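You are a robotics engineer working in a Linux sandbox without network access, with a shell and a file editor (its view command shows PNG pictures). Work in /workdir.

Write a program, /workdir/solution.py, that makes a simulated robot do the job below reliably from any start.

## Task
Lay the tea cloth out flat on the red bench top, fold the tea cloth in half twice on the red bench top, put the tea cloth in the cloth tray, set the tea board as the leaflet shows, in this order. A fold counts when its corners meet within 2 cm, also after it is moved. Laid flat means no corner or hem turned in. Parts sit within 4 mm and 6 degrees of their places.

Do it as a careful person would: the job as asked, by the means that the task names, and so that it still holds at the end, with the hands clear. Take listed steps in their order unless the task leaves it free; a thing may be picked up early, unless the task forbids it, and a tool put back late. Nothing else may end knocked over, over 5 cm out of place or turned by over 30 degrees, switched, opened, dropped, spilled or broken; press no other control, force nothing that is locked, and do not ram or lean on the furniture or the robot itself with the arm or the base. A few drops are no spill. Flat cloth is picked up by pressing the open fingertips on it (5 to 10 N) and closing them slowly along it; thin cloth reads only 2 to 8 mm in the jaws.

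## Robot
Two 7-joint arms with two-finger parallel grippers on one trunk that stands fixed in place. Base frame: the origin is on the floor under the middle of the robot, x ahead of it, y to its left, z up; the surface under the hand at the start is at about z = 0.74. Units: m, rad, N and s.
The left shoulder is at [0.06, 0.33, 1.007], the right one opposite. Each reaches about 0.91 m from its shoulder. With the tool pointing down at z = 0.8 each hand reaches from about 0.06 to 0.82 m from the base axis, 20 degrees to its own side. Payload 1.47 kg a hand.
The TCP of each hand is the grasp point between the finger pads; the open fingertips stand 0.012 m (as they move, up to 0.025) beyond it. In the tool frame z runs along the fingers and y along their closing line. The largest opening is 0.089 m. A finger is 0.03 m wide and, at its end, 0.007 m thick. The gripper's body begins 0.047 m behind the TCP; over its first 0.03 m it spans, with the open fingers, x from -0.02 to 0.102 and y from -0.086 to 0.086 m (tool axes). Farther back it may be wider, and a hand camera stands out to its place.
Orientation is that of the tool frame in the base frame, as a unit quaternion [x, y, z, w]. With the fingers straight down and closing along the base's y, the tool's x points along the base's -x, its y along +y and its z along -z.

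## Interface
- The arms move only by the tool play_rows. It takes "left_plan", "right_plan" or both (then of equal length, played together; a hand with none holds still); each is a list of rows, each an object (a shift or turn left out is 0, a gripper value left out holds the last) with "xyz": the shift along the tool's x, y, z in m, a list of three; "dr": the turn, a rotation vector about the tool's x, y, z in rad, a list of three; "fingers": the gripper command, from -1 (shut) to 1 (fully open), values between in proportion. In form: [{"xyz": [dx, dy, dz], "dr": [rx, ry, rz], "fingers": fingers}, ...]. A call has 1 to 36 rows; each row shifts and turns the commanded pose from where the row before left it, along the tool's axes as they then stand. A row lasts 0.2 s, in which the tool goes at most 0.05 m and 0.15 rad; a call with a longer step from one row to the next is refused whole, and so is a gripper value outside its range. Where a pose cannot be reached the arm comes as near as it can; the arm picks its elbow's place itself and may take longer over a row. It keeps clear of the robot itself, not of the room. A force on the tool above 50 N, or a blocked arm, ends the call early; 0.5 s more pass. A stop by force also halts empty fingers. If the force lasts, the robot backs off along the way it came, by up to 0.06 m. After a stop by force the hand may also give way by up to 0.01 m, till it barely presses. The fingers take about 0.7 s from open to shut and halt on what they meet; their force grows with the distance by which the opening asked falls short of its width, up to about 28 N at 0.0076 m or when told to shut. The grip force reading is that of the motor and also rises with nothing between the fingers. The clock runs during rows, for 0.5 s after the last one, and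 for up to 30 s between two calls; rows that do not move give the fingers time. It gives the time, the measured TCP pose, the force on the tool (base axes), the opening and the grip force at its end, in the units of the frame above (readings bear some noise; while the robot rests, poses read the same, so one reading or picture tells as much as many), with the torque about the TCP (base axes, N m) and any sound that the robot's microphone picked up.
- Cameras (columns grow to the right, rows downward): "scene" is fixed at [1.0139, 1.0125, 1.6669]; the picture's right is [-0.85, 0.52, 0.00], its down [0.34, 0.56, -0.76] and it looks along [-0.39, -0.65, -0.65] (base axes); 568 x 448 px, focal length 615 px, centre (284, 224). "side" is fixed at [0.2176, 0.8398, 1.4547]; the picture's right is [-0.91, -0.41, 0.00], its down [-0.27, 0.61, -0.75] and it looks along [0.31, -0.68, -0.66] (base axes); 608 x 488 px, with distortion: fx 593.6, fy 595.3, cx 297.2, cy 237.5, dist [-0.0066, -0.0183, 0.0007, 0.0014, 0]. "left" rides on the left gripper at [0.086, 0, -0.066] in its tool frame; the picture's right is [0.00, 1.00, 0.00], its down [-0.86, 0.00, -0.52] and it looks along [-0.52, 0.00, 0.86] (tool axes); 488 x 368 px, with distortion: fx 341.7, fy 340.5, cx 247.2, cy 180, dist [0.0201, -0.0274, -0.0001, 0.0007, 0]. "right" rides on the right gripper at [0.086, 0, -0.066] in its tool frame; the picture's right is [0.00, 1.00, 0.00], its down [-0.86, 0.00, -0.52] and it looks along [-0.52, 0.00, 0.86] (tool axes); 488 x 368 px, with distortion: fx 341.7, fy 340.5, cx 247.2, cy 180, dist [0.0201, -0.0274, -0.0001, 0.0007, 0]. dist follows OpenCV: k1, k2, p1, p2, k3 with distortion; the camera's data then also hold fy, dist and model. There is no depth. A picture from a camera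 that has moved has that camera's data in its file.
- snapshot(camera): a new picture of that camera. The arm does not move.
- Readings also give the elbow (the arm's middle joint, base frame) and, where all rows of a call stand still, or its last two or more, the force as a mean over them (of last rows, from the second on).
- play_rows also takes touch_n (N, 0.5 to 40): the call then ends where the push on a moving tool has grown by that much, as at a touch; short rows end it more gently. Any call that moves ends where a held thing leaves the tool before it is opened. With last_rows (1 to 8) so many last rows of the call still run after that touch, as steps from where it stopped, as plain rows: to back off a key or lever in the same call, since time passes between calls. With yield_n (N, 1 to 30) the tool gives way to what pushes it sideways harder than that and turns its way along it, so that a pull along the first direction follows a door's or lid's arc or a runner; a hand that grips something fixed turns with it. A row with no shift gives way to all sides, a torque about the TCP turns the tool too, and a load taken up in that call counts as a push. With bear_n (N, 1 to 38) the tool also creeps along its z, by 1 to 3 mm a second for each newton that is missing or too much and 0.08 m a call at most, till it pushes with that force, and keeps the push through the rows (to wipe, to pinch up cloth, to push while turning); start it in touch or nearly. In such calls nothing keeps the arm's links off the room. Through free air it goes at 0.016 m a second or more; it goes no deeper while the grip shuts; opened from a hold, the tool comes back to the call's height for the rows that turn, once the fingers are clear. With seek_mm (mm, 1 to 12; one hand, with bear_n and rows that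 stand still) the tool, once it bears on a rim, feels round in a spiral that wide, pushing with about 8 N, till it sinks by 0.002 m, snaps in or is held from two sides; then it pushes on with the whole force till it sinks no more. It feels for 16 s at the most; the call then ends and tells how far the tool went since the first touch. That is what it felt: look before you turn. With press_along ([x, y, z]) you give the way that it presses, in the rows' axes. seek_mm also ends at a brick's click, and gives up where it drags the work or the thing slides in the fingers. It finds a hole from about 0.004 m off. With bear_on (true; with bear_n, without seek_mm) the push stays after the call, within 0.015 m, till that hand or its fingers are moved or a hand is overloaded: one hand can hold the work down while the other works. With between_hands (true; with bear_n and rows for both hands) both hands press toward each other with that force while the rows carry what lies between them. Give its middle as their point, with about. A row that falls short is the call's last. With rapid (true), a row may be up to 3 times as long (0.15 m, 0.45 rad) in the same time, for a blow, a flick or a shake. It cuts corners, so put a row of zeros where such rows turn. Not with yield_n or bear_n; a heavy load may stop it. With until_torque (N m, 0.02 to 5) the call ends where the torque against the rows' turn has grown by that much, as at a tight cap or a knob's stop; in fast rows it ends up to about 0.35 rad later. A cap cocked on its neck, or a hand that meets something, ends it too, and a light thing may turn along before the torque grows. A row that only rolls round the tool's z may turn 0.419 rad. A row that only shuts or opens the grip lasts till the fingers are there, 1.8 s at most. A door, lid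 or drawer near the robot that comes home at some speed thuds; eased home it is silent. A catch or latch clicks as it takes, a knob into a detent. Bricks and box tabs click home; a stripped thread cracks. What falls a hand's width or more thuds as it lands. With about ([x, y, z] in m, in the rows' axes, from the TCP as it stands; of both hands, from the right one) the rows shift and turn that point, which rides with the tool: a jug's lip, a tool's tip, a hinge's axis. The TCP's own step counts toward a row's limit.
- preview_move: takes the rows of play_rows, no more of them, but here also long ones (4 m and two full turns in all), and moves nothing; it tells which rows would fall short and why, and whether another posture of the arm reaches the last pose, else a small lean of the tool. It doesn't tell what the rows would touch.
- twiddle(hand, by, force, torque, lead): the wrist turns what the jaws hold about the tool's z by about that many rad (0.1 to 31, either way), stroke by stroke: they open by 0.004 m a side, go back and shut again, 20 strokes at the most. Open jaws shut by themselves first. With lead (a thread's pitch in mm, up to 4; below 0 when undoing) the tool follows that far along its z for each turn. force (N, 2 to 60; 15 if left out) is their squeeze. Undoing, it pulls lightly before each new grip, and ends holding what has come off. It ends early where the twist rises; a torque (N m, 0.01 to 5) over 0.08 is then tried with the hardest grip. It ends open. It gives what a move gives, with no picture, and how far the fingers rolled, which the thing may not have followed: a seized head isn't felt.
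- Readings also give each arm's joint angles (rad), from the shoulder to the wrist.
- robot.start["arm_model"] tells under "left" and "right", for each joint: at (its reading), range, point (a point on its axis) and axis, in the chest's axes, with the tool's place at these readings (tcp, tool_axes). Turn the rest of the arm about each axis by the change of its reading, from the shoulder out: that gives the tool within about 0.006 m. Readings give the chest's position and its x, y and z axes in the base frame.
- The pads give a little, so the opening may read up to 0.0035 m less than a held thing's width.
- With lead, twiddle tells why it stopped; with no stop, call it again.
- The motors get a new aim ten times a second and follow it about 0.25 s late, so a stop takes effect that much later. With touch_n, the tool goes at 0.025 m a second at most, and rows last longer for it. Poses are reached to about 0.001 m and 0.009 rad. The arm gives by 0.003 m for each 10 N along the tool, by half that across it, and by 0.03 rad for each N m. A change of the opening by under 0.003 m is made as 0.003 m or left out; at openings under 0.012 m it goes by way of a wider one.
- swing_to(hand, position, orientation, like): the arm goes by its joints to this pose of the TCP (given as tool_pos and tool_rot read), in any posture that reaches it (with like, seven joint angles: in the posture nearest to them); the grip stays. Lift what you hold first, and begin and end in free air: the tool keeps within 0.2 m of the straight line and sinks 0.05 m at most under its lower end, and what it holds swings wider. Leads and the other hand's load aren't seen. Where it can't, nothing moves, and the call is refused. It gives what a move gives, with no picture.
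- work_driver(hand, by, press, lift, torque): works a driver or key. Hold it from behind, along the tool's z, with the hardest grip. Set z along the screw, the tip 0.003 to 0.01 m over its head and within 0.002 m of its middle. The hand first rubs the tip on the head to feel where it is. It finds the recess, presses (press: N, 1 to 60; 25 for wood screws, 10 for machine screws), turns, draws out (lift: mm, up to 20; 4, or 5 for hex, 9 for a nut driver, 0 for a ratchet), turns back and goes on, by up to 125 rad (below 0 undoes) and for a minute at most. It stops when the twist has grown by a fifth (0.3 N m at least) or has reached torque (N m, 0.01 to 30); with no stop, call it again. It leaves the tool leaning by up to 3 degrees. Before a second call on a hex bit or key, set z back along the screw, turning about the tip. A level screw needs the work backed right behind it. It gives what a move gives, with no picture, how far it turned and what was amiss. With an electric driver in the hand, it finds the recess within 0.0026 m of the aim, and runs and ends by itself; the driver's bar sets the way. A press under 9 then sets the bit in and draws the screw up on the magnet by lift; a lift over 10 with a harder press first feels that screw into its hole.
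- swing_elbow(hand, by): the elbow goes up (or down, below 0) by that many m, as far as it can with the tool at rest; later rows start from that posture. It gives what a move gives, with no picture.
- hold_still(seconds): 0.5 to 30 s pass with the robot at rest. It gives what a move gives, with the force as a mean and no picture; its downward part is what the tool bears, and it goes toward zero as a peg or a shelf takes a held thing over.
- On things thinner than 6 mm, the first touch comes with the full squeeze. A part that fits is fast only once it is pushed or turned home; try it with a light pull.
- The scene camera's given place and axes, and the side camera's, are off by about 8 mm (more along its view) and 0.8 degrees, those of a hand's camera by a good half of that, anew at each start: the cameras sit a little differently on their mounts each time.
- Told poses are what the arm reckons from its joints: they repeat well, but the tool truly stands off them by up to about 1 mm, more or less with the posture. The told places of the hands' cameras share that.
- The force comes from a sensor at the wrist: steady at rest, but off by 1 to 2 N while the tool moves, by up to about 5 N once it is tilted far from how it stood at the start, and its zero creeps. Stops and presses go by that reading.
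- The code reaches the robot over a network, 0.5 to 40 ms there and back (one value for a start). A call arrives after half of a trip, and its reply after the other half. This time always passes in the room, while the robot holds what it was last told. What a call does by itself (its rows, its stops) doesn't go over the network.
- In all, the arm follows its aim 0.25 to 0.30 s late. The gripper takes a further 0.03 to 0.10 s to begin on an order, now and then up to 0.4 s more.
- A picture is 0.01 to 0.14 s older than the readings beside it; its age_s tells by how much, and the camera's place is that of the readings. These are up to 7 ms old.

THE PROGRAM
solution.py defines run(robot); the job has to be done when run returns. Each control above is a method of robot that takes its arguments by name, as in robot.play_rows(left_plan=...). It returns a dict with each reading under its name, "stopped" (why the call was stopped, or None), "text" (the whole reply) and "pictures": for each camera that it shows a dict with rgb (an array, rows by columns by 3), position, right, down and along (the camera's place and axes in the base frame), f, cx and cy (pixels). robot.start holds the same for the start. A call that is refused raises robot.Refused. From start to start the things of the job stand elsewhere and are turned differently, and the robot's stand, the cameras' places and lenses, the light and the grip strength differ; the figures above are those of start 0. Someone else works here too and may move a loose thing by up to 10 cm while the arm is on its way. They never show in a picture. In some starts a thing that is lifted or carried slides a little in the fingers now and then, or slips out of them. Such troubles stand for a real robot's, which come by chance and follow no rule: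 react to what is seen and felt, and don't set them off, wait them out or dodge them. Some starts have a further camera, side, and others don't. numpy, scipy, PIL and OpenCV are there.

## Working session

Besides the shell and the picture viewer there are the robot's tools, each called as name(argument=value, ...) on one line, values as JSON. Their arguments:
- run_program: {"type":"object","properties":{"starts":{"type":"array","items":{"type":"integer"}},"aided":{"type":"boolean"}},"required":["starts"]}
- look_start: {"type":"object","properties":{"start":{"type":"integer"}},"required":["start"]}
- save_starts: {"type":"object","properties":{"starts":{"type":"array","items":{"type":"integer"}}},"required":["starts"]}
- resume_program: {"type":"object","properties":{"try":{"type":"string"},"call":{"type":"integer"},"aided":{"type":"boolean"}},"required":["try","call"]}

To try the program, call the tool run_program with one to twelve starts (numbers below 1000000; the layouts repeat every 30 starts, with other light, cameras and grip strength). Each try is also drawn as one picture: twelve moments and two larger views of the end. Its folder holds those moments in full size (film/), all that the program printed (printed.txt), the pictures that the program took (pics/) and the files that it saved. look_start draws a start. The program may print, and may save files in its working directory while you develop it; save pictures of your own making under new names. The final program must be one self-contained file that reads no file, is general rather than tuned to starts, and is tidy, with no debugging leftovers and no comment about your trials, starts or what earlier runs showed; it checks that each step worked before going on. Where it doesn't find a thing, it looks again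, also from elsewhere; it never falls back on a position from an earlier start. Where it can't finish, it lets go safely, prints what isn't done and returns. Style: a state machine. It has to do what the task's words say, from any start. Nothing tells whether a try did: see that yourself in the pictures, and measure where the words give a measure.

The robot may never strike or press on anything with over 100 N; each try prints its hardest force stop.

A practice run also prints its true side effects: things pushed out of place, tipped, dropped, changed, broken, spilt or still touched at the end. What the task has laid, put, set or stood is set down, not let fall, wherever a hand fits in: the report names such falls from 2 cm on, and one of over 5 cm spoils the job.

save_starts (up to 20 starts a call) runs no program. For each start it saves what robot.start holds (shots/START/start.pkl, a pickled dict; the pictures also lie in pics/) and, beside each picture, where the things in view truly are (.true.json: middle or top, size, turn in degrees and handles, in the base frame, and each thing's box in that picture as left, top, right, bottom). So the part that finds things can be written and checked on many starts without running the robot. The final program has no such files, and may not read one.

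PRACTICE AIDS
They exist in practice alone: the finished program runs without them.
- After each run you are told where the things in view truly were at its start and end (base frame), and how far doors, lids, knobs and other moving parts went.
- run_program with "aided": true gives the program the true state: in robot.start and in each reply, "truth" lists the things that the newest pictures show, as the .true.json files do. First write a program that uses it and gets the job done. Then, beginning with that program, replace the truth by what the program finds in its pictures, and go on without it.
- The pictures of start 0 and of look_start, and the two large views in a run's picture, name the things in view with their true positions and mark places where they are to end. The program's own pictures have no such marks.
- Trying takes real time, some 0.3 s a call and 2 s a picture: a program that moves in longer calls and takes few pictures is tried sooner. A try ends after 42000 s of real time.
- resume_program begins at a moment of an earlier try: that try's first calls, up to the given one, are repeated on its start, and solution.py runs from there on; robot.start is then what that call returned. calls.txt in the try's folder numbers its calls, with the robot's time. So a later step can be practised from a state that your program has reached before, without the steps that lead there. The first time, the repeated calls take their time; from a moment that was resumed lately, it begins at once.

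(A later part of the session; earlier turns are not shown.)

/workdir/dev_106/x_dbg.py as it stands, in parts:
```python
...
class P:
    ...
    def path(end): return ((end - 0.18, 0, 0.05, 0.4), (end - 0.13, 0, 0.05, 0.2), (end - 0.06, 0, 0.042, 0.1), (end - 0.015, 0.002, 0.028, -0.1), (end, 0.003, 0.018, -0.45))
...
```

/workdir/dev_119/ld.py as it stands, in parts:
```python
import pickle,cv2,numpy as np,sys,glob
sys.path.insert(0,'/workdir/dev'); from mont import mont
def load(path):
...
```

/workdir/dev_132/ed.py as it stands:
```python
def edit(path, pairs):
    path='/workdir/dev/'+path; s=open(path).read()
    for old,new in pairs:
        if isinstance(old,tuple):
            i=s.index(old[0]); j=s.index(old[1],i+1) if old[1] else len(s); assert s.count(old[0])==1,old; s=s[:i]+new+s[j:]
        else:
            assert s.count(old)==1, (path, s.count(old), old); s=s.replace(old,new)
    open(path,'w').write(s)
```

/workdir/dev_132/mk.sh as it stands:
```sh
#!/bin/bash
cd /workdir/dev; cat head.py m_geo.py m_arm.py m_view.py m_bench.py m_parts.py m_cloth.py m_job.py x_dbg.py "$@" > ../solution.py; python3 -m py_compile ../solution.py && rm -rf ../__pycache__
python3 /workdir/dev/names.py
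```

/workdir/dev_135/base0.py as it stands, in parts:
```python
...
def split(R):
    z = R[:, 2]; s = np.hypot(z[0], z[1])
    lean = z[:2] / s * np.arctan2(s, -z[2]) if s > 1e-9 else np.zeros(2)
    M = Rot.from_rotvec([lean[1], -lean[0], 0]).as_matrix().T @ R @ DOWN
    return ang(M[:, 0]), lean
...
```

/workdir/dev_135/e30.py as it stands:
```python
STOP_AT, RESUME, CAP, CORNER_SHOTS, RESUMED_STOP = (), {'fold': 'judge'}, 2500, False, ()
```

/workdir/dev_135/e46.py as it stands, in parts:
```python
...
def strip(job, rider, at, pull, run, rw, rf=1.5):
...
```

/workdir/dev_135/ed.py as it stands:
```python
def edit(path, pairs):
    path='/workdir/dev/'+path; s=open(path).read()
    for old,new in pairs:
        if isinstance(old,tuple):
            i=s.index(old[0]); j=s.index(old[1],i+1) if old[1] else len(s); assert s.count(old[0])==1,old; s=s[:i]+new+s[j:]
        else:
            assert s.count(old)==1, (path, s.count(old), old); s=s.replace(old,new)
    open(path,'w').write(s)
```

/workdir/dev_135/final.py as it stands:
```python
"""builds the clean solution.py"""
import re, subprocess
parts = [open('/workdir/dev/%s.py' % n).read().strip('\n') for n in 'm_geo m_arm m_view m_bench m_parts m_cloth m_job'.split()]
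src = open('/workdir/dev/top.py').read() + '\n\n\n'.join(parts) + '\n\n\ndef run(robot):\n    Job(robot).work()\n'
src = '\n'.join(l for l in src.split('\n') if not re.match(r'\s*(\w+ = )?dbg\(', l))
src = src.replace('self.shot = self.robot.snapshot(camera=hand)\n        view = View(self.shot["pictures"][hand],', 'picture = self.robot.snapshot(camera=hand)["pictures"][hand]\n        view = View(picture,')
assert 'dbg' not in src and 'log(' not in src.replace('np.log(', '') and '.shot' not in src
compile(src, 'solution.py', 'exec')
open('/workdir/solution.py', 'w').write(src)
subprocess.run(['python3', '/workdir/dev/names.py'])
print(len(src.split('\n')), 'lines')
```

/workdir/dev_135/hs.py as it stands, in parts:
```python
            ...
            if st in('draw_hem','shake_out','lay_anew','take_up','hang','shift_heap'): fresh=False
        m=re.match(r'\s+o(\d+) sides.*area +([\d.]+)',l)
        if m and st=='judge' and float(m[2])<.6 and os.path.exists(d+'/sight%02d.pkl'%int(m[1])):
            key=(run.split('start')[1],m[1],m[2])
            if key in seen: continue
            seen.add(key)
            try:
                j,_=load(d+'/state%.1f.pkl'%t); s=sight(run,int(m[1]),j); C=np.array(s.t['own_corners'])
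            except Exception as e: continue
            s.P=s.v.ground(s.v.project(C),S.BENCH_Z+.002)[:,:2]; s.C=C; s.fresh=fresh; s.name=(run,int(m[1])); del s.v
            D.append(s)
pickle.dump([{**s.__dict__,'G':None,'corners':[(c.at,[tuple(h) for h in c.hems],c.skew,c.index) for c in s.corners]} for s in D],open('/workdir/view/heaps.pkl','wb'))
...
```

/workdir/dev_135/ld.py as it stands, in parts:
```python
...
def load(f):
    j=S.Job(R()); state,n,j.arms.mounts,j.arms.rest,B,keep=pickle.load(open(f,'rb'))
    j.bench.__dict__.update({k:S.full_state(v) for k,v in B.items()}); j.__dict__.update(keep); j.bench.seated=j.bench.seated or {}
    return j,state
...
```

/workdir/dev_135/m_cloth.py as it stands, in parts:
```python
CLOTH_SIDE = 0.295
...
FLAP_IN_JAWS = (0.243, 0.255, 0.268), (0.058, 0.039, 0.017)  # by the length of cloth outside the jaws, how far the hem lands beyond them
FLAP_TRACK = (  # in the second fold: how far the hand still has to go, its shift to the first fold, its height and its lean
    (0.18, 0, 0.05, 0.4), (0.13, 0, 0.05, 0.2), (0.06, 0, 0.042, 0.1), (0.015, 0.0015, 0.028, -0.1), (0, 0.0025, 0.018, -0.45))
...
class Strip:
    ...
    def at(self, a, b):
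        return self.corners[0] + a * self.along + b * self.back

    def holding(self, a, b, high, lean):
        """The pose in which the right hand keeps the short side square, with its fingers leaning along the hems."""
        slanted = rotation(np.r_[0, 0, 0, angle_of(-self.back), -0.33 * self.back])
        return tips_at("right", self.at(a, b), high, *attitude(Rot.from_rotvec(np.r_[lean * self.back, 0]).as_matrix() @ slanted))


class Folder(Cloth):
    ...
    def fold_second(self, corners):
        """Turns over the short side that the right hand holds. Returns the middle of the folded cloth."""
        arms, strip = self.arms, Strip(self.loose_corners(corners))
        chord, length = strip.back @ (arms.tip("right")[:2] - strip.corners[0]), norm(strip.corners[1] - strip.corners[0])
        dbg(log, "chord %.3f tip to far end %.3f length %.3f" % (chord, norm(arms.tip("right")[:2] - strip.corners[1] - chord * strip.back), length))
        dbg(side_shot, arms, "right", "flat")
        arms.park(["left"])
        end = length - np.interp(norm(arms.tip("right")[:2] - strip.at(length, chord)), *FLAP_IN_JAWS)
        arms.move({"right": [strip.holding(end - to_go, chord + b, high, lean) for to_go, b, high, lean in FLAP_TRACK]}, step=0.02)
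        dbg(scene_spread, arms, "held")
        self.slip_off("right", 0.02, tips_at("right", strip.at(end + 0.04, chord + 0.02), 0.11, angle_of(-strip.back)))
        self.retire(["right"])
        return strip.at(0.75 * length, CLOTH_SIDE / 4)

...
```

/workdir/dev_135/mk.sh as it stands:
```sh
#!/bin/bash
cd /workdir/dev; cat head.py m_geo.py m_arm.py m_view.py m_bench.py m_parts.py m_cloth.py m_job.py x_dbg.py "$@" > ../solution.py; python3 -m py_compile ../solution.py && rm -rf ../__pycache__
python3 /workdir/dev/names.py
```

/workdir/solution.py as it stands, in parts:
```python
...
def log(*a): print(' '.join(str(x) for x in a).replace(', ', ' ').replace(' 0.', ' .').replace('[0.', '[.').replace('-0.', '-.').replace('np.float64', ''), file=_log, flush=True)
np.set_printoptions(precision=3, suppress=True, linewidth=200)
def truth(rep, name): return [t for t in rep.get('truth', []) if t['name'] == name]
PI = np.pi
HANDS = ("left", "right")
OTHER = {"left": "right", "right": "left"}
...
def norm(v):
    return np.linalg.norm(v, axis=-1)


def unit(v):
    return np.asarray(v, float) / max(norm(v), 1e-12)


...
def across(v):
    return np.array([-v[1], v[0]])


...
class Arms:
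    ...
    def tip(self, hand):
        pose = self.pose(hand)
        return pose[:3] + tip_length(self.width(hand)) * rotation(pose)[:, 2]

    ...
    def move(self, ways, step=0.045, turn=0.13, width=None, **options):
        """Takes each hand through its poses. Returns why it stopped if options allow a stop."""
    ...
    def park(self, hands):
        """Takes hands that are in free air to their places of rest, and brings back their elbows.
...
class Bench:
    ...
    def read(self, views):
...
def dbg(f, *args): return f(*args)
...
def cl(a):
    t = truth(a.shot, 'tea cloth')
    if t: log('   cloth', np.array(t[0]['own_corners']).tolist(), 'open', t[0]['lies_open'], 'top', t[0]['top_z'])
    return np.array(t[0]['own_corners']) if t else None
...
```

View /workdir/view/a.png

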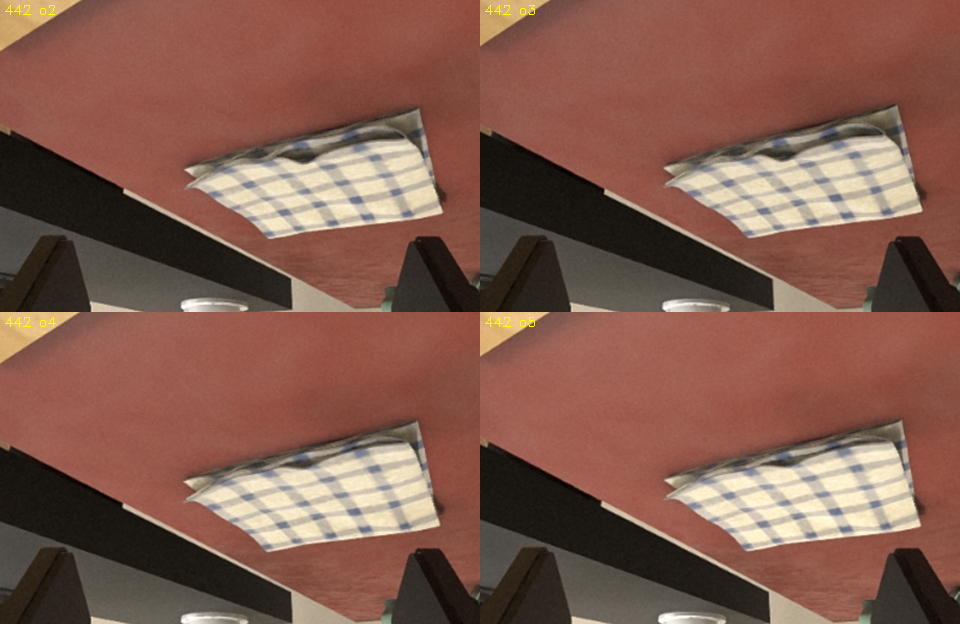

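```bash
cd /workdir; cat dev/folds2.py; cat dev/ld.py; sed -n '/^class Strip/,/^class Folder/p' dev/m_cloth.py; grep -A12 "^shut max" runs/136_start443/log.txt | cut -c1-220
```

```text
import sys,glob,re,numpy as np
np.set_printoptions(precision=2,suppress=True,linewidth=150)
def arr(l): return np.array([[float(v) for v in g.split()] for g in re.findall(r'\[([-\d ]+)\]',l)])
X=[];Y=[];ES=[]
for p in sys.argv[1:]:
  for d in sorted(glob.glob('/workdir/runs/%s_*'%p)):
    s=open(d+'/log.txt').read()
    for m in re.finditer(r'chord (\S+) tip to far end (\S+) length (\S+)\n(flat.*)\n(?:[^h].*\n)*?(held max.*)\n(?:.*\n){0,4}?\s+o\d+ sides (\[.*?\]).*\n(\s+max2d.*)\n',s):
        F,H,E=[arr(m.group(k)) for k in (4,5,7)]
        lo=np.argsort(-F[:,1]); b=lo[:2][np.argmin(F[lo[:2],2])]; two=[k for k in lo[:2] if k!=b][0]; o=[b,two,(b+2)%4,(two+2)%4]
        E=E[o]; ES.append(E); X.append([1,1000*float(m.group(1))-56,1000*float(m.group(2))-255,1000*float(m.group(3))-304]); Y.append((E[2:].mean(0)-E[:2].mean(0)))
X=np.array(X);Y=np.array(Y);ES=np.array(ES)
for cols in ([0],[0,2],[0,1,2],[0,1,2,3]):
    c=np.linalg.lstsq(X[:,cols],Y,rcond=None)[0]; r=Y-X[:,cols]@c
    E2=ES.copy(); E2[:,2:,:2]-=(X[:,cols]@c)[:,None,:2]
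    print(cols,c.T.tolist() and c.T,r.std(0)); print(np.sort(np.linalg.norm(E2[:,:,None]-E2[:,None],axis=-1).max((1,2))).astype(int))
print(np.sort(np.linalg.norm(ES[:,:,None]-ES[:,None],axis=-1).max((1,2))).astype(int))
"""loads a saved state into a Job without a robot"""
import sys,pickle,os,glob; sys.path.insert(0,'/workdir')
import numpy as np,cv2
start=pickle.load(open('/workdir/shots/0/start.pkl','rb'))
import solution as S
class R:
    class Refused(Exception): pass
    start=start
def states(run): return sorted(glob.glob('/workdir/runs/%s/state*.pkl'%run),key=lambda f: float(f.split('state')[-1][:-4]))
def load(f):
    j=S.Job(R()); state,n,j.arms.mounts,j.arms.rest,B,keep=pickle.load(open(f,'rb'))
    j.bench.__dict__.update({k:S.full_state(v) for k,v in B.items()}); j.__dict__.update(keep); j.bench.seated=j.bench.seated or {}
    return j,state
def draw(b,extra=None,k=2):
    C=S.MAP.points(); im=np.zeros(S.MAP.shape+(3,),np.uint8); im[b.top]=(60,60,120)
    im[b.top&(b.hindrance(C,False)>0)]=(90,90,170)
    if extra is not None: im[extra]=(60,140,60)
    im[b.clutter]=(200,200,200)
    for box,c in((b.board,(0,200,230)),(b.tray,(30,80,130)),(b.leaflet,(255,255,255))): im[box.distance(C)<0]=c
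    for p in b.loose: im[S.norm(C-p.at)<p.kind.radius]=(200,200,0) if b.hindrance(p.at,False)==0 else (0,0,255)
    return cv2.resize(im[::-1,::-1][:,:360],None,fx=k,fy=k,interpolation=cv2.INTER_NEAREST)
def sight(run,k,j=None,level=.002):
    d,low,t=pickle.load(open('/workdir/runs/%s/sight%02d.pkl'%(run,k),'rb')); v=S.View.__new__(S.View); v.__dict__.update(d); G=S.Grid(low,low+.6,.0015)
    s=S.Sight(v,G,j.bench.open_cells(G) if j else np.ones(G.shape,bool),level); s.t=t[0] if t else None; s.v=v; s.G=G; return s
class Strip:
    """The once-folded cloth. Places on it are given from its right loose corner: along the hems, and back to the fold."""

    def __init__(self, corners):
        self.corners, self.along = corners, unit(corners[1] - corners[0])
        self.back = -across(self.along)

    def at(self, a, b):
        return self.corners[0] + a * self.along + b * self.back

    def holding(self, a, b, high, lean):
        """The pose in which the right hand keeps the short side square, with its fingers leaning along the hems."""
        slanted = rotation(np.r_[0, 0, 0, angle_of(-self.back), -0.33 * self.back])
        return tips_at("right", self.at(a, b), high, *attitude(Rot.from_rotvec(np.r_[lean * self.back, 0]).as_matrix() @ slanted))


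class Folder(Cloth):
shut max2d 295 max3d 295 [[-20 144 10] [15 -140 5] [21 -148 4] [-17 144 1]] top .84
  o11 sides [307 147 257 151] area .467 cuts [20 18  3  5] dent 25 true (0.45 array([ 10 282   4 284]) array([284 282]))
loose [[ .342 -.229]
 [ .342  .074]] off [[  1.905 -24.557]
 [  3.982 -22.725]]
chord .053 tip to far end .263 length .303
flat max2d 281 max3d 284 [[-1 140 10] [-2 -139 49] [1 -141 50] [3 139 1]] top .793
straighten left [ .246 -.195 -.763] [.422 .58  1.081]
held max2d 22 max3d 56 [[-4 1 11] [6 10 29] [-1 -11 56] [-1 1 1]] top .796
  o13 sides [150 153 148 153] area .265 cuts [ 9  4  2 13] dent 6 true (0.26 array([ 4 15 13 12]) array([ 8 16]))
      max2d 16 max3d 16 [[1 -5 2] [1 10 1] [-6 -1 4] [5 -6 1]] top .766
  o14 sides [150 153 148 154] area .266 cuts [ 9  3  1 14] dent 7 true (0.26 array([ 3 15 13 13]) array([10 16]))
      max2d 16 max3d 16 [[2 -5 2] [1 10 1] [-7 0 4] [4 -6 1]] top .766
```

```bash
cd /workdir; cat > dev/folds4.py <<'E'
import sys,glob,re,numpy as np; sys.path.insert(0,'/workdir/dev')
from ld import *
np.set_printoptions(precision=1,suppress=True,linewidth=170)
R=[]
def C(d,k): return np.array(pickle.load(open('%s/sight%02d.pkl'%(d,int(k)),'rb'))[2][0]['own_corners'])
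for p in sys.argv[1:]:
  for d in sorted(glob.glob('/workdir/runs/%s_*'%p)):
    s=open(d+'/log.txt').read(); src=open(d+'/solution.py').read()
    for m in re.finditer(r'  o(\d+) sides.*\nloose \[\[(.*?)\]\n \[(.*?)\]\].*\n.*\nchord (\S+) tip to far end (\S+) length (\S+)\n(flat.*)\n(?:[^h].*\n)*?(held max.*)\n(?:.*\n){0,4}?\s+o(\d+) sides \[(.*?)\]',s):
        c0,c1=[np.array(m.group(k).split(),float) for k in (2,3)]; al=S.unit(c1-c0); bk=-S.across(al)
        chord,tf,L=[float(m.group(k)) for k in (4,5,6)]
        F,E=C(d,m.group(1)),C(d,m.group(9))
        lo=np.argsort(-F[:,1]); b=lo[:2][np.argmin(F[lo[:2],2])]; two=[k for k in lo[:2] if k!=b][0]; o=[b,two,(b+2)%4,(two+2)%4]
        f=lambda X:1000*np.c_[(X[o,:2]-c1)@al,(X[o,:2]-c1)@bk,X[o,2]-.74]
        F,E=f(F),f(E)
        mm=re.search(r'FLAP_IN_JAWS = (.*?)  #',src); FJ=eval(mm.group(1))
        end=-1000*(np.interp(tf,*FJ) if isinstance(FJ,tuple) else FJ)
        print(d[-12:].replace('_start','.'),'tf %.0f'%(1000*tf),'L %.0f'%(1000*L),'far',F[:2,0],F[:2,2],'held-tip',F[2:,0]+1000*tf,'end',E[:,0],'beyond',E[2:,0]-end,m.group(10))
        R.append([1000*tf,1000*L,1000*chord,end,*F.ravel(),*E.ravel()])
np.save('/tmp/R.npy',R)
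E
grep -h "FLAP_IN_JAWS" runs/13[12]_start*/solution.py | sort | uniq -c; python3 dev/folds4.py 133 136
```

```text
clock 07:44:00
133.414 tf 256 L 308 far [-3. -3.] [1. 3.] held-tip [-35. -36.] end [-3. -2.  7. -0.] beyond [44.3 37.3] 151 148 150 155
133.415 tf 253 L 304 far [-1.  1.] [1. 6.] held-tip [-30. -34.] end [-1.  1.  0. -4.] beyond [42.2 38.2] 145 148 147 145
133.416 tf 254 L 303 far [-2.  0.] [1. 8.] held-tip [-26. -31.] end [-2.  0. -2. -3.] beyond [38.6 37.6] 147 144 147 147
133.417 tf 259 L 305 far [-2. -0.] [1. 7.] held-tip [-25. -27.] end [-2.  0.  7.  1.] beyond [39.2 33.3] 151 148 147 150
133.418 tf 254 L 304 far [ 0. -0.] [1. 6.] held-tip [-24. -29.] end [-1. -0.  0.  1.] beyond [40.6 41.6] 147 148 145 144
133.419 tf 256 L 306 far [-3. -2.] [1. 9.] held-tip [-27. -31.] end [-3. -1.  2.  1.] beyond [39.3 38.3] 149 147 146 147
133.420 tf 255 L 310 far [-5. -2.] [1. 7.] held-tip [-29. -34.] end [-6. -2.  5.  5.] beyond [44. 44.] 148 148 146 147
133.422 tf 244 L 301 far [ 0. -1.] [1. 2.] held-tip [-29.3 -39.9] end [-2.  -3.   0.3 -9.9] beyond [56.7 46.5] 147 148 145 146
133.424 tf 254 L 305 far [1. 0.] [1. 7.] held-tip [-31. -35.] end [1. 0. 7. 1.] beyond [47.6 41.6] 149 150 146 144
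133.426 tf 254 L 306 far [-4. -1.] [1. 7.] held-tip [-26. -30.] end [-4.   0.   4.1  4. ] beyond [44.7 44.6] 149 147 146 145
133.435 tf 255 L 302 far [-4. -2.] [1. 2.] held-tip [-29. -32.] end [-4. -2.  2.  2.] beyond [41. 41.] 147 148 147 146
136.440 tf 256 L 304 far [-4. -2.] [1. 6.] held-tip [-24.1 -24. ] end [-4.  -1.   3.   0.1] beyond [40.3 37.4] 148 147 147 146
136.441 tf 254 L 300 far [ 0. -0.] [1. 3.] held-tip [-19. -20.] end [ 0.  -0.   1.1 -4.9] beyond [41.7 35.6] 146 147 146 145
136.442 tf 253 L 306 far [-3. -1.] [1. 4.] held-tip [-27. -35.] end [-3.  0. -4. -6.] beyond [38.2 36.2] 147 148 146 145
136.443 tf 263 L 303 far [-5. -4.] [ 1. 10.] held-tip [-20. -22.] end [-3. -2. 13.  2.] beyond [38.5 27.5] 150 153 148 153
136.444 tf 253 L 299 far [3.1 2. ] [1. 4.] held-tip [-21.1 -33.1] end [ 4.1  3.  -3.9 -7. ] beyond [38.3 35.2] 147 147 146 145
136.445 tf 248 L 310 far [ 0. -4.] [1. 4.] held-tip [-43.  -42.1] end [ 0.  -4.   3.  -4.9] beyond [53.1 45.2] 152 151 147 148
136.446 tf 252 L 302 far [0.9 1. ] [1. 9.] held-tip [-24. -28.] end [ 0.9  1.  -2.  -4. ] beyond [41.7 39.8] 147 146 147 145
136.447 tf 255 L 305 far [ 0. -2.] [1. 2.] held-tip [-33.1 -36.8] end [ 0.  -2.   7.1 -1.9] beyond [46.1 37.1] 144 153 147 139
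136.448 tf 254 L 306 far [-0. -0.] [1. 6.] held-tip [-28.1 -30.1] end [-1. -0.  5.  2.] beyond [45.5 42.6] 147 148 148 147
136.452 tf 253 L 302 far [ 0. -2.] [1. 9.] held-tip [-27.  -29.1] end [ 0.  -1.  -2.9 -5. ] beyond [39.3 37.2] 143 146 147 146
136.456 tf 253 L 309 far [-4. -1.] [1. 7.] held-tip [-29. -34.] end [-4.  0.  2.  1.] beyond [44.2 43.2] 147 149 148 145
136.469 tf 253 L 309 far [-2. -1.] [1. 7.] held-tip [-35. -41.] end [-1.  0.  2. -3.] beyond [44.2 39.2] 147 147 147 142
```

```bash
cd /workdir; for r in 127 128 129 130 131 132; do f=$(ls runs/${r}_*/solution.py | head -1); echo $r $(grep -h "end = length\|end = norm" $f); done; python3 - <<'E'
import numpy as np
np.set_printoptions(precision=2,suppress=True,linewidth=170)
R=np.load('/tmp/R.npy'); tf,L,ch,end=R[:,:4].T; F=R[:,4:16].reshape(-1,4,3); E=R[:,16:].reshape(-1,4,3)
y=E[:,2:,0].mean(1)-E[:,:2,0].mean(1)-end
for nm,X in (('tf',[tf-254]),('tf L',[tf-254,L-305]),('tf ch',[tf-254,ch-56]),('all',[tf-254,L-305,ch-56])):
    X=np.c_[np.ones(len(y)),np.array(X).T]; c=np.linalg.lstsq(X,y,rcond=None)[0]; print(nm,c,(y-X@c).std(), np.round(y-X@c).astype(int))
print((y+end).std(),(y+end).mean())
E
```

```text
127 end = length - 0.042
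128 end = length - CLOTH_SIDE + norm(arms.tip("right")[:2] - strip.at(length, chord)) - 0.002
129 end = length - CLOTH_SIDE + norm(arms.tip("right")[:2] - strip.at(length, chord)) - 0.002
130 end = length - CLOTH_SIDE + norm(arms.tip("right")[:2] - strip.at(length, chord)) - 0.002
131 end = length - CLOTH_SIDE + norm(arms.tip("right")[:2] - strip.at(length, chord)) - 0.002
132 end = length - CLOTH_SIDE + norm(arms.tip("right")[:2] - strip.at(length, chord)) - 0.002
tf [42.18 -0.87] 3.663301445972459 [  3  -3  -3  -1  -1   0   7   3   2   4   3   1  -4  -4   1 -10   4  -4   1   2  -4   3  -1]
tf L [42.37 -0.89  0.76] 2.8615763042844833 [ 0 -2 -2 -1  0 -1  3  6  2  4  5  2  0 -5  3 -6  0 -2  1  1 -2 -1 -4]
tf ch [41.65 -0.85 -0.4 ] 3.5059678869381377 [ 1 -4 -2 -1  1  2  6  3  3  5  3  0 -3 -3  0 -9  1 -4  1  3 -3  3 -2]
all [42.36 -0.89  0.76 -0.01] 2.8615251896236527 [ 0 -2 -2 -1  0 -1  3  6  2  4  5  2  0 -5  3 -6  0 -2  1  1 -2 -1 -4]
4.483682528510897 1.6326576431425928
```

```bash
cd /workdir; python3 - <<'E'
s=open('dev/folds4.py').read()
s=s.replace("""FJ=eval(mm.group(1))
        end=-1000*(np.interp(tf,*FJ) if isinstance(FJ,tuple) else FJ)""","""FJ=mm and eval(mm.group(1))
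        end=-1000*(np.interp(tf,*FJ) if FJ else .297-tf)
        mm=re.search(r'flap end (\\S+)',m.group(0))
        if mm: end=1000*(float(mm.group(1))-L)""")
open('dev/folds4.py','w').write(s)
E
for r in 128 129 130 131 132 133; do f=$(ls runs/${r}_*/solution.py | head -1); echo $r $(grep -A1 -h "^FLAP_TRACK" $f | tail -1); done
python3 dev/folds4.py 128 131 132 133 136 | cut -c1-150 | head -36; python3 - <<'E'
import numpy as np
np.set_printoptions(precision=2,suppress=True,linewidth=170)
R=np.load('/tmp/R.npy'); tf,L,ch,end=R[:,:4].T; F=R[:,4:16].reshape(-1,4,3); E=R[:,16:].reshape(-1,4,3)
y=E[:,2:,0].mean(1)-E[:,:2,0].mean(1)-end
for nm,X in (('tf',[tf-254]),('tf L',[tf-254,L-305]),('L-tf',[L-tf]),('tf ch',[tf-254,ch-56]),('all',[tf-254,L-305,ch-56])):
    X=np.c_[np.ones(len(y)),np.array(X).T]; c=np.linalg.lstsq(X,y,rcond=None)[0]; print(nm,c,(y-X@c).std(), np.round(y-X@c).astype(int))
print((y+end).std(),(y+end).mean())
E
```

```text
128 (0.18, 0, 0.05, 0.4), (0.13, 0, 0.05, 0.2), (0.06, 0, 0.042, 0.1), (0.015, 0.0015, 0.028, -0.1), (0, 0.0025, 0.018, -0.45))
129 (0.18, 0, 0.05, 0.4), (0.13, 0, 0.05, 0.2), (0.06, 0, 0.042, 0.1), (0.015, 0.0015, 0.028, -0.1), (0, 0.0025, 0.018, -0.45))
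130 (0.18, 0, 0.05, 0.4), (0.13, 0, 0.05, 0.2), (0.06, 0, 0.042, 0.1), (0.015, 0.0015, 0.028, -0.1), (0, 0.0025, 0.018, -0.45))
131 (0.18, 0, 0.05, 0.4), (0.13, 0, 0.05, 0.2), (0.06, 0, 0.042, 0.1), (0.015, 0.0015, 0.028, -0.1), (0, 0.0025, 0.018, -0.45))
132 (0.18, 0, 0.05, 0.4), (0.13, 0, 0.05, 0.2), (0.06, 0, 0.042, 0.1), (0.015, 0.0015, 0.028, -0.1), (0, 0.0025, 0.018, -0.45))
133 (0.18, 0, 0.05, 0.4), (0.13, 0, 0.05, 0.2), (0.06, 0, 0.042, 0.1), (0.015, 0.0015, 0.028, -0.1), (0, 0.0025, 0.018, -0.45))
clock 07:44:13
132.402 tf 245 L 293 far [-1.1 -1. ] [1. 8.] held-tip [  5.  -23.2] end [-1.1 -1.   6.  -4.9] beyond [58.  47.1] 153 149 147 146
132.403 tf 256 L 305 far [0. 0.] [1. 2.] held-tip [-24.1 -30.2] end [ 0.   0.  -0.9 -5. ] beyond [40.1 36. ] 147 148 146 146
132.404 tf 257 L 305 far [-0.9 -0.9] [1. 2.] held-tip [-29.1 -30.9] end [  0.1   0.    2.  -10. ] beyond [42. 30.] 148 148 145 147
132.405 tf 266 L 294 far [ 0.1 -3. ] [1. 2.] held-tip [-18.1 -20.2] end [  1.1  -1.9  -8.9 -20.2] beyond [22.1 10.8] 151 151 146 147
132.406 tf 256 L 308 far [-6.  -2.1] [3. 8.] held-tip [-26.  -30.1] end [-6.  -1.1 -0.8  0.1] beyond [40.2 41.1] 146 148 147 146
132.407 tf 255 L 306 far [-3.  0.] [1. 6.] held-tip [-26. -30.] end [-3.  1. -2. -2.] beyond [40. 40.] 146 147 148 147
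132.408 tf 246 L 303 far [ 1.  -3.9] [1. 2.] held-tip [-35.1 -40. ] end [ 1.  -2.9  3.2 -1.8] beyond [54.2 49.2] 147 147 144 147
132.409 tf 255 L 307 far [-2. -1.] [1. 3.] held-tip [-30. -36.] end [-2. -1. -2. -7.] beyond [40. 35.] 148 149 145 145
132.410 tf 257 L 306 far [-1.  0.] [1. 5.] held-tip [-23. -26.] end [-1.  1.  1. -2.] beyond [41. 38.] 147 146 146 148
132.411 tf 251 L 307 far [-0. -2.] [1. 8.] held-tip [-34.1 -38. ] end [-0. -2. -1. -3.] beyond [45. 43.] 147 148 146 145
132.412 tf 253 L 306 far [-2. -2.] [1. 7.] held-tip [-31. -36.] end [-2. -1. -4. -2.] beyond [40. 42.] 144 148 145 144
132.413 tf 271 L 298 far [-2.9 -2. ] [1. 5.] held-tip [-16.1 -17.2] end [ -2.9  -2.   -7.  -17.2] beyond [19.   8.8] 155 146 142 147
133.414 tf 256 L 308 far [-3. -3.] [1. 3.] held-tip [-35. -36.] end [-3. -2.  7. -0.] beyond [44.3 37.3] 151 148 150 155
133.415 tf 253 L 304 far [-1.  1.] [1. 6.] held-tip [-30. -34.] end [-1.  1.  0. -4.] beyond [42.2 38.2] 145 148 147 145
133.416 tf 254 L 303 far [-2.  0.] [1. 8.] held-tip [-26. -31.] end [-2.  0. -2. -3.] beyond [38.6 37.6] 147 144 147 147
133.417 tf 259 L 305 far [-2. -0.] [1. 7.] held-tip [-25. -27.] end [-2.  0.  7.  1.] beyond [39.2 33.3] 151 148 147 150
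133.418 tf 254 L 304 far [ 0. -0.] [1. 6.] held-tip [-24. -29.] end [-1. -0.  0.  1.] beyond [40.6 41.6] 147 148 145 144
133.419 tf 256 L 306 far [-3. -2.] [1. 9.] held-tip [-27. -31.] end [-3. -1.  2.  1.] beyond [39.3 38.3] 149 147 146 147
133.420 tf 255 L 310 far [-5. -2.] [1. 7.] held-tip [-29. -34.] end [-6. -2.  5.  5.] beyond [44. 44.] 148 148 146 147
133.422 tf 244 L 301 far [ 0. -1.] [1. 2.] held-tip [-29.3 -39.9] end [-2.  -3.   0.3 -9.9] beyond [56.7 46.5] 147 148 145 146
133.424 tf 254 L 305 far [1. 0.] [1. 7.] held-tip [-31. -35.] end [1. 0. 7. 1.] beyond [47.6 41.6] 149 150 146 144
133.426 tf 254 L 306 far [-4. -1.] [1. 7.] held-tip [-26. -30.] end [-4.   0.   4.1  4. ] beyond [44.7 44.6] 149 147 146 145
133.435 tf 255 L 302 far [-4. -2.] [1. 2.] held-tip [-29. -32.] end [-4. -2.  2.  2.] beyond [41. 41.] 147 148 147 146
136.440 tf 256 L 304 far [-4. -2.] [1. 6.] held-tip [-24.1 -24. ] end [-4.  -1.   3.   0.1] beyond [40.3 37.4] 148 147 147 146
136.441 tf 254 L 300 far [ 0. -0.] [1. 3.] held-tip [-19. -20.] end [ 0.  -0.   1.1 -4.9] beyond [41.7 35.6] 146 147 146 145
136.442 tf 253 L 306 far [-3. -1.] [1. 4.] held-tip [-27. -35.] end [-3.  0. -4. -6.] beyond [38.2 36.2] 147 148 146 145
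136.443 tf 263 L 303 far [-5. -4.] [ 1. 10.] held-tip [-20. -22.] end [-3. -2. 13.  2.] beyond [38.5 27.5] 150 153 148 153
136.444 tf 253 L 299 far [3.1 2. ] [1. 4.] held-tip [-21.1 -33.1] end [ 4.1  3.  -3.9 -7. ] beyond [38.3 35.2] 147 147 146 145
136.445 tf 248 L 310 far [ 0. -4.] [1. 4.] held-tip [-43.  -42.1] end [ 0.  -4.   3.  -4.9] beyond [53.1 45.2] 152 151 147 148
136.446 tf 252 L 302 far [0.9 1. ] [1. 9.] held-tip [-24. -28.] end [ 0.9  1.  -2.  -4. ] beyond [41.7 39.8] 147 146 147 145
136.447 tf 255 L 305 far [ 0. -2.] [1. 2.] held-tip [-33.1 -36.8] end [ 0.  -2.   7.1 -1.9] beyond [46.1 37.1] 144 153 147 139
136.448 tf 254 L 306 far [-0. -0.] [1. 6.] held-tip [-28.1 -30.1] end [-1. -0.  5.  2.] beyond [45.5 42.6] 147 148 148 147
136.452 tf 253 L 302 far [ 0. -2.] [1. 9.] held-tip [-27.  -29.1] end [ 0.  -1.  -2.9 -5. ] beyond [39.3 37.2] 143 146 147 146
136.456 tf 253 L 309 far [-4. -1.] [1. 7.] held-tip [-29. -34.] end [-4.  0.  2.  1.] beyond [44.2 43.2] 147 149 148 145
136.469 tf 253 L 309 far [-2. -1.] [1. 7.] held-tip [-35. -41.] end [-1.  0.  2. -3.] beyond [44.2 39.2] 147 147 147 142
tf [41.75 -1.36] 3.748932142125671 [  0  -1  -2  -9   5   1   0  -1   2  -1  -1  -2   4  -3  -3   2   0   2   8  -1   2   5   4   2  -3  -4   6 -10   1  -5   2   3  -4   3  -1]
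tf L [42.16 -1.29  0.56] 3.076264852962332 [ 6 -2 -2 -4  3  0  1 -3  1 -2 -2  0  2 -3 -2  2  0  1  4  1  2  4  5  2 -1 -5  6 -7 -2 -3  2  2 -3  0 -4]
L-tf [-8.94  1.01] 3.7137944586331026 [14 -2 -3 -2  1 -1  4 -4 -1 -2 -2 -2  0 -2 -1  0  0 -1  2  6  2  3  6  2  1 -6  4 -4 -2 -2  1  1 -2 -2 -5]
tf ch [41.14 -1.16 -0.53] 3.439281166334612 [-3  1 -1 -7  6 -1  2  0  0 -1 -2 -2  2 -5 -2  1  2  3  7  1  4  6  4  0 -2 -3  3 -9 -1 -4  2  3 -3  3 -3]
all [41.68 -1.16  0.5  -0.38] 2.893187295446272 [ 4  0 -2 -3  4 -1  2 -2  0 -2 -2  0  0 -4 -1  1  1  2  4  2  3  4  5  1 -1 -4  4 -7 -3 -3  1  2 -2  0 -5]
4.98584638625127 0.17502348623715064
```

```bash
cd /workdir/dev && python3 - <<'E'
from ed import edit
edit('m_cloth.py',[
(('FLAP_IN_JAWS = ','FLAP_TRACK = '),'''FLAP_IN_JAWS = np.array([0.73, 0.56, -0.0163])  # how far the hem lands beyond the jaws, by the cloth that is missing outside them and that shows in them
'''),
(('''        dbg(log, "chord %.3f''','''        arms.move({"right": [strip.holding(end - to_go'''),'''        outside = norm(arms.tip("right")[:2] - strip.at(length, chord))
        dbg(log, "chord %.3f tip to far end %.3f length %.3f" % (chord, outside, length))
        dbg(side_shot, arms, "right", "flat")
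        arms.park(["left"])
        end = length - FLAP_IN_JAWS @ [CLOTH_SIDE - outside, length - outside, 1]
        dbg(log, "flap end %.4f" % end)
'''),
])
E
sed -n '/def fold_second/,/def check/p' m_cloth.py; python3 final.py; python3 -m pyflakes ../solution.py 2>&1 | head
```

```text
    def fold_second(self, corners):
        """Turns over the short side that the right hand holds. Returns the middle of the folded cloth."""
        arms, strip = self.arms, Strip(self.loose_corners(corners))
        chord, length = strip.back @ (arms.tip("right")[:2] - strip.corners[0]), norm(strip.corners[1] - strip.corners[0])
        outside = norm(arms.tip("right")[:2] - strip.at(length, chord))
        dbg(log, "chord %.3f tip to far end %.3f length %.3f" % (chord, outside, length))
        dbg(side_shot, arms, "right", "flat")
        arms.park(["left"])
        end = length - FLAP_IN_JAWS @ [CLOTH_SIDE - outside, length - outside, 1]
        dbg(log, "flap end %.4f" % end)
        arms.move({"right": [strip.holding(end - to_go, chord + b, high, lean) for to_go, b, high, lean in FLAP_TRACK]}, step=0.02)
        dbg(scene_spread, arms, "held")
        self.slip_off("right", 0.02, tips_at("right", strip.at(end + 0.04, chord + 0.02), 0.11, angle_of(-strip.back)))
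        self.retire(["right"])
        return strip.at(0.75 * length, CLOTH_SIDE / 4)

    def check(self, at, bearing, tray=None):
2131 lines
python3.13: No module named pyflakes
```

```bash
cd /workdir && python3 dev/mock3.py -q 107 2>&1 | tail -8
```

```text
Traceback (most recent call last):
  File "/workdir/dev/mock3.py", line 9, in <module>
    L0=S.log
       ^^^^^
AttributeError: module 'solution' has no attribute 'log'
```

```bash
cd /workdir && dev/mk.sh e30.py && python3 dev/mock3.py -q 107 2>&1 | tail -4; cd dev && python3 final.py; grep -n "dbg\|shot" ../solution.py | head
```

```text
zone [.525 .   ] near .325 far .76 parts 8
stow q [0 0 0]
   REACH left slide_jaws 0.657 [ 0.801  0.402  0.777  2.092  0.053 -0.039]
107 calls 574 time 990 cpu 29 Counter({'set_board': 15, 'judge': 8, 'clear': 5, 'scrape': 3, 'smooth': 2, 'wake': 1, 'shake_out': 1, 'tow': 1, 'fold': 1, 'stow': 1, 'judge_tray': 1, 'survey': 1})
2131 lines
314:        picture = self.robot.snapshot(camera=hand)["pictures"][hand]
```

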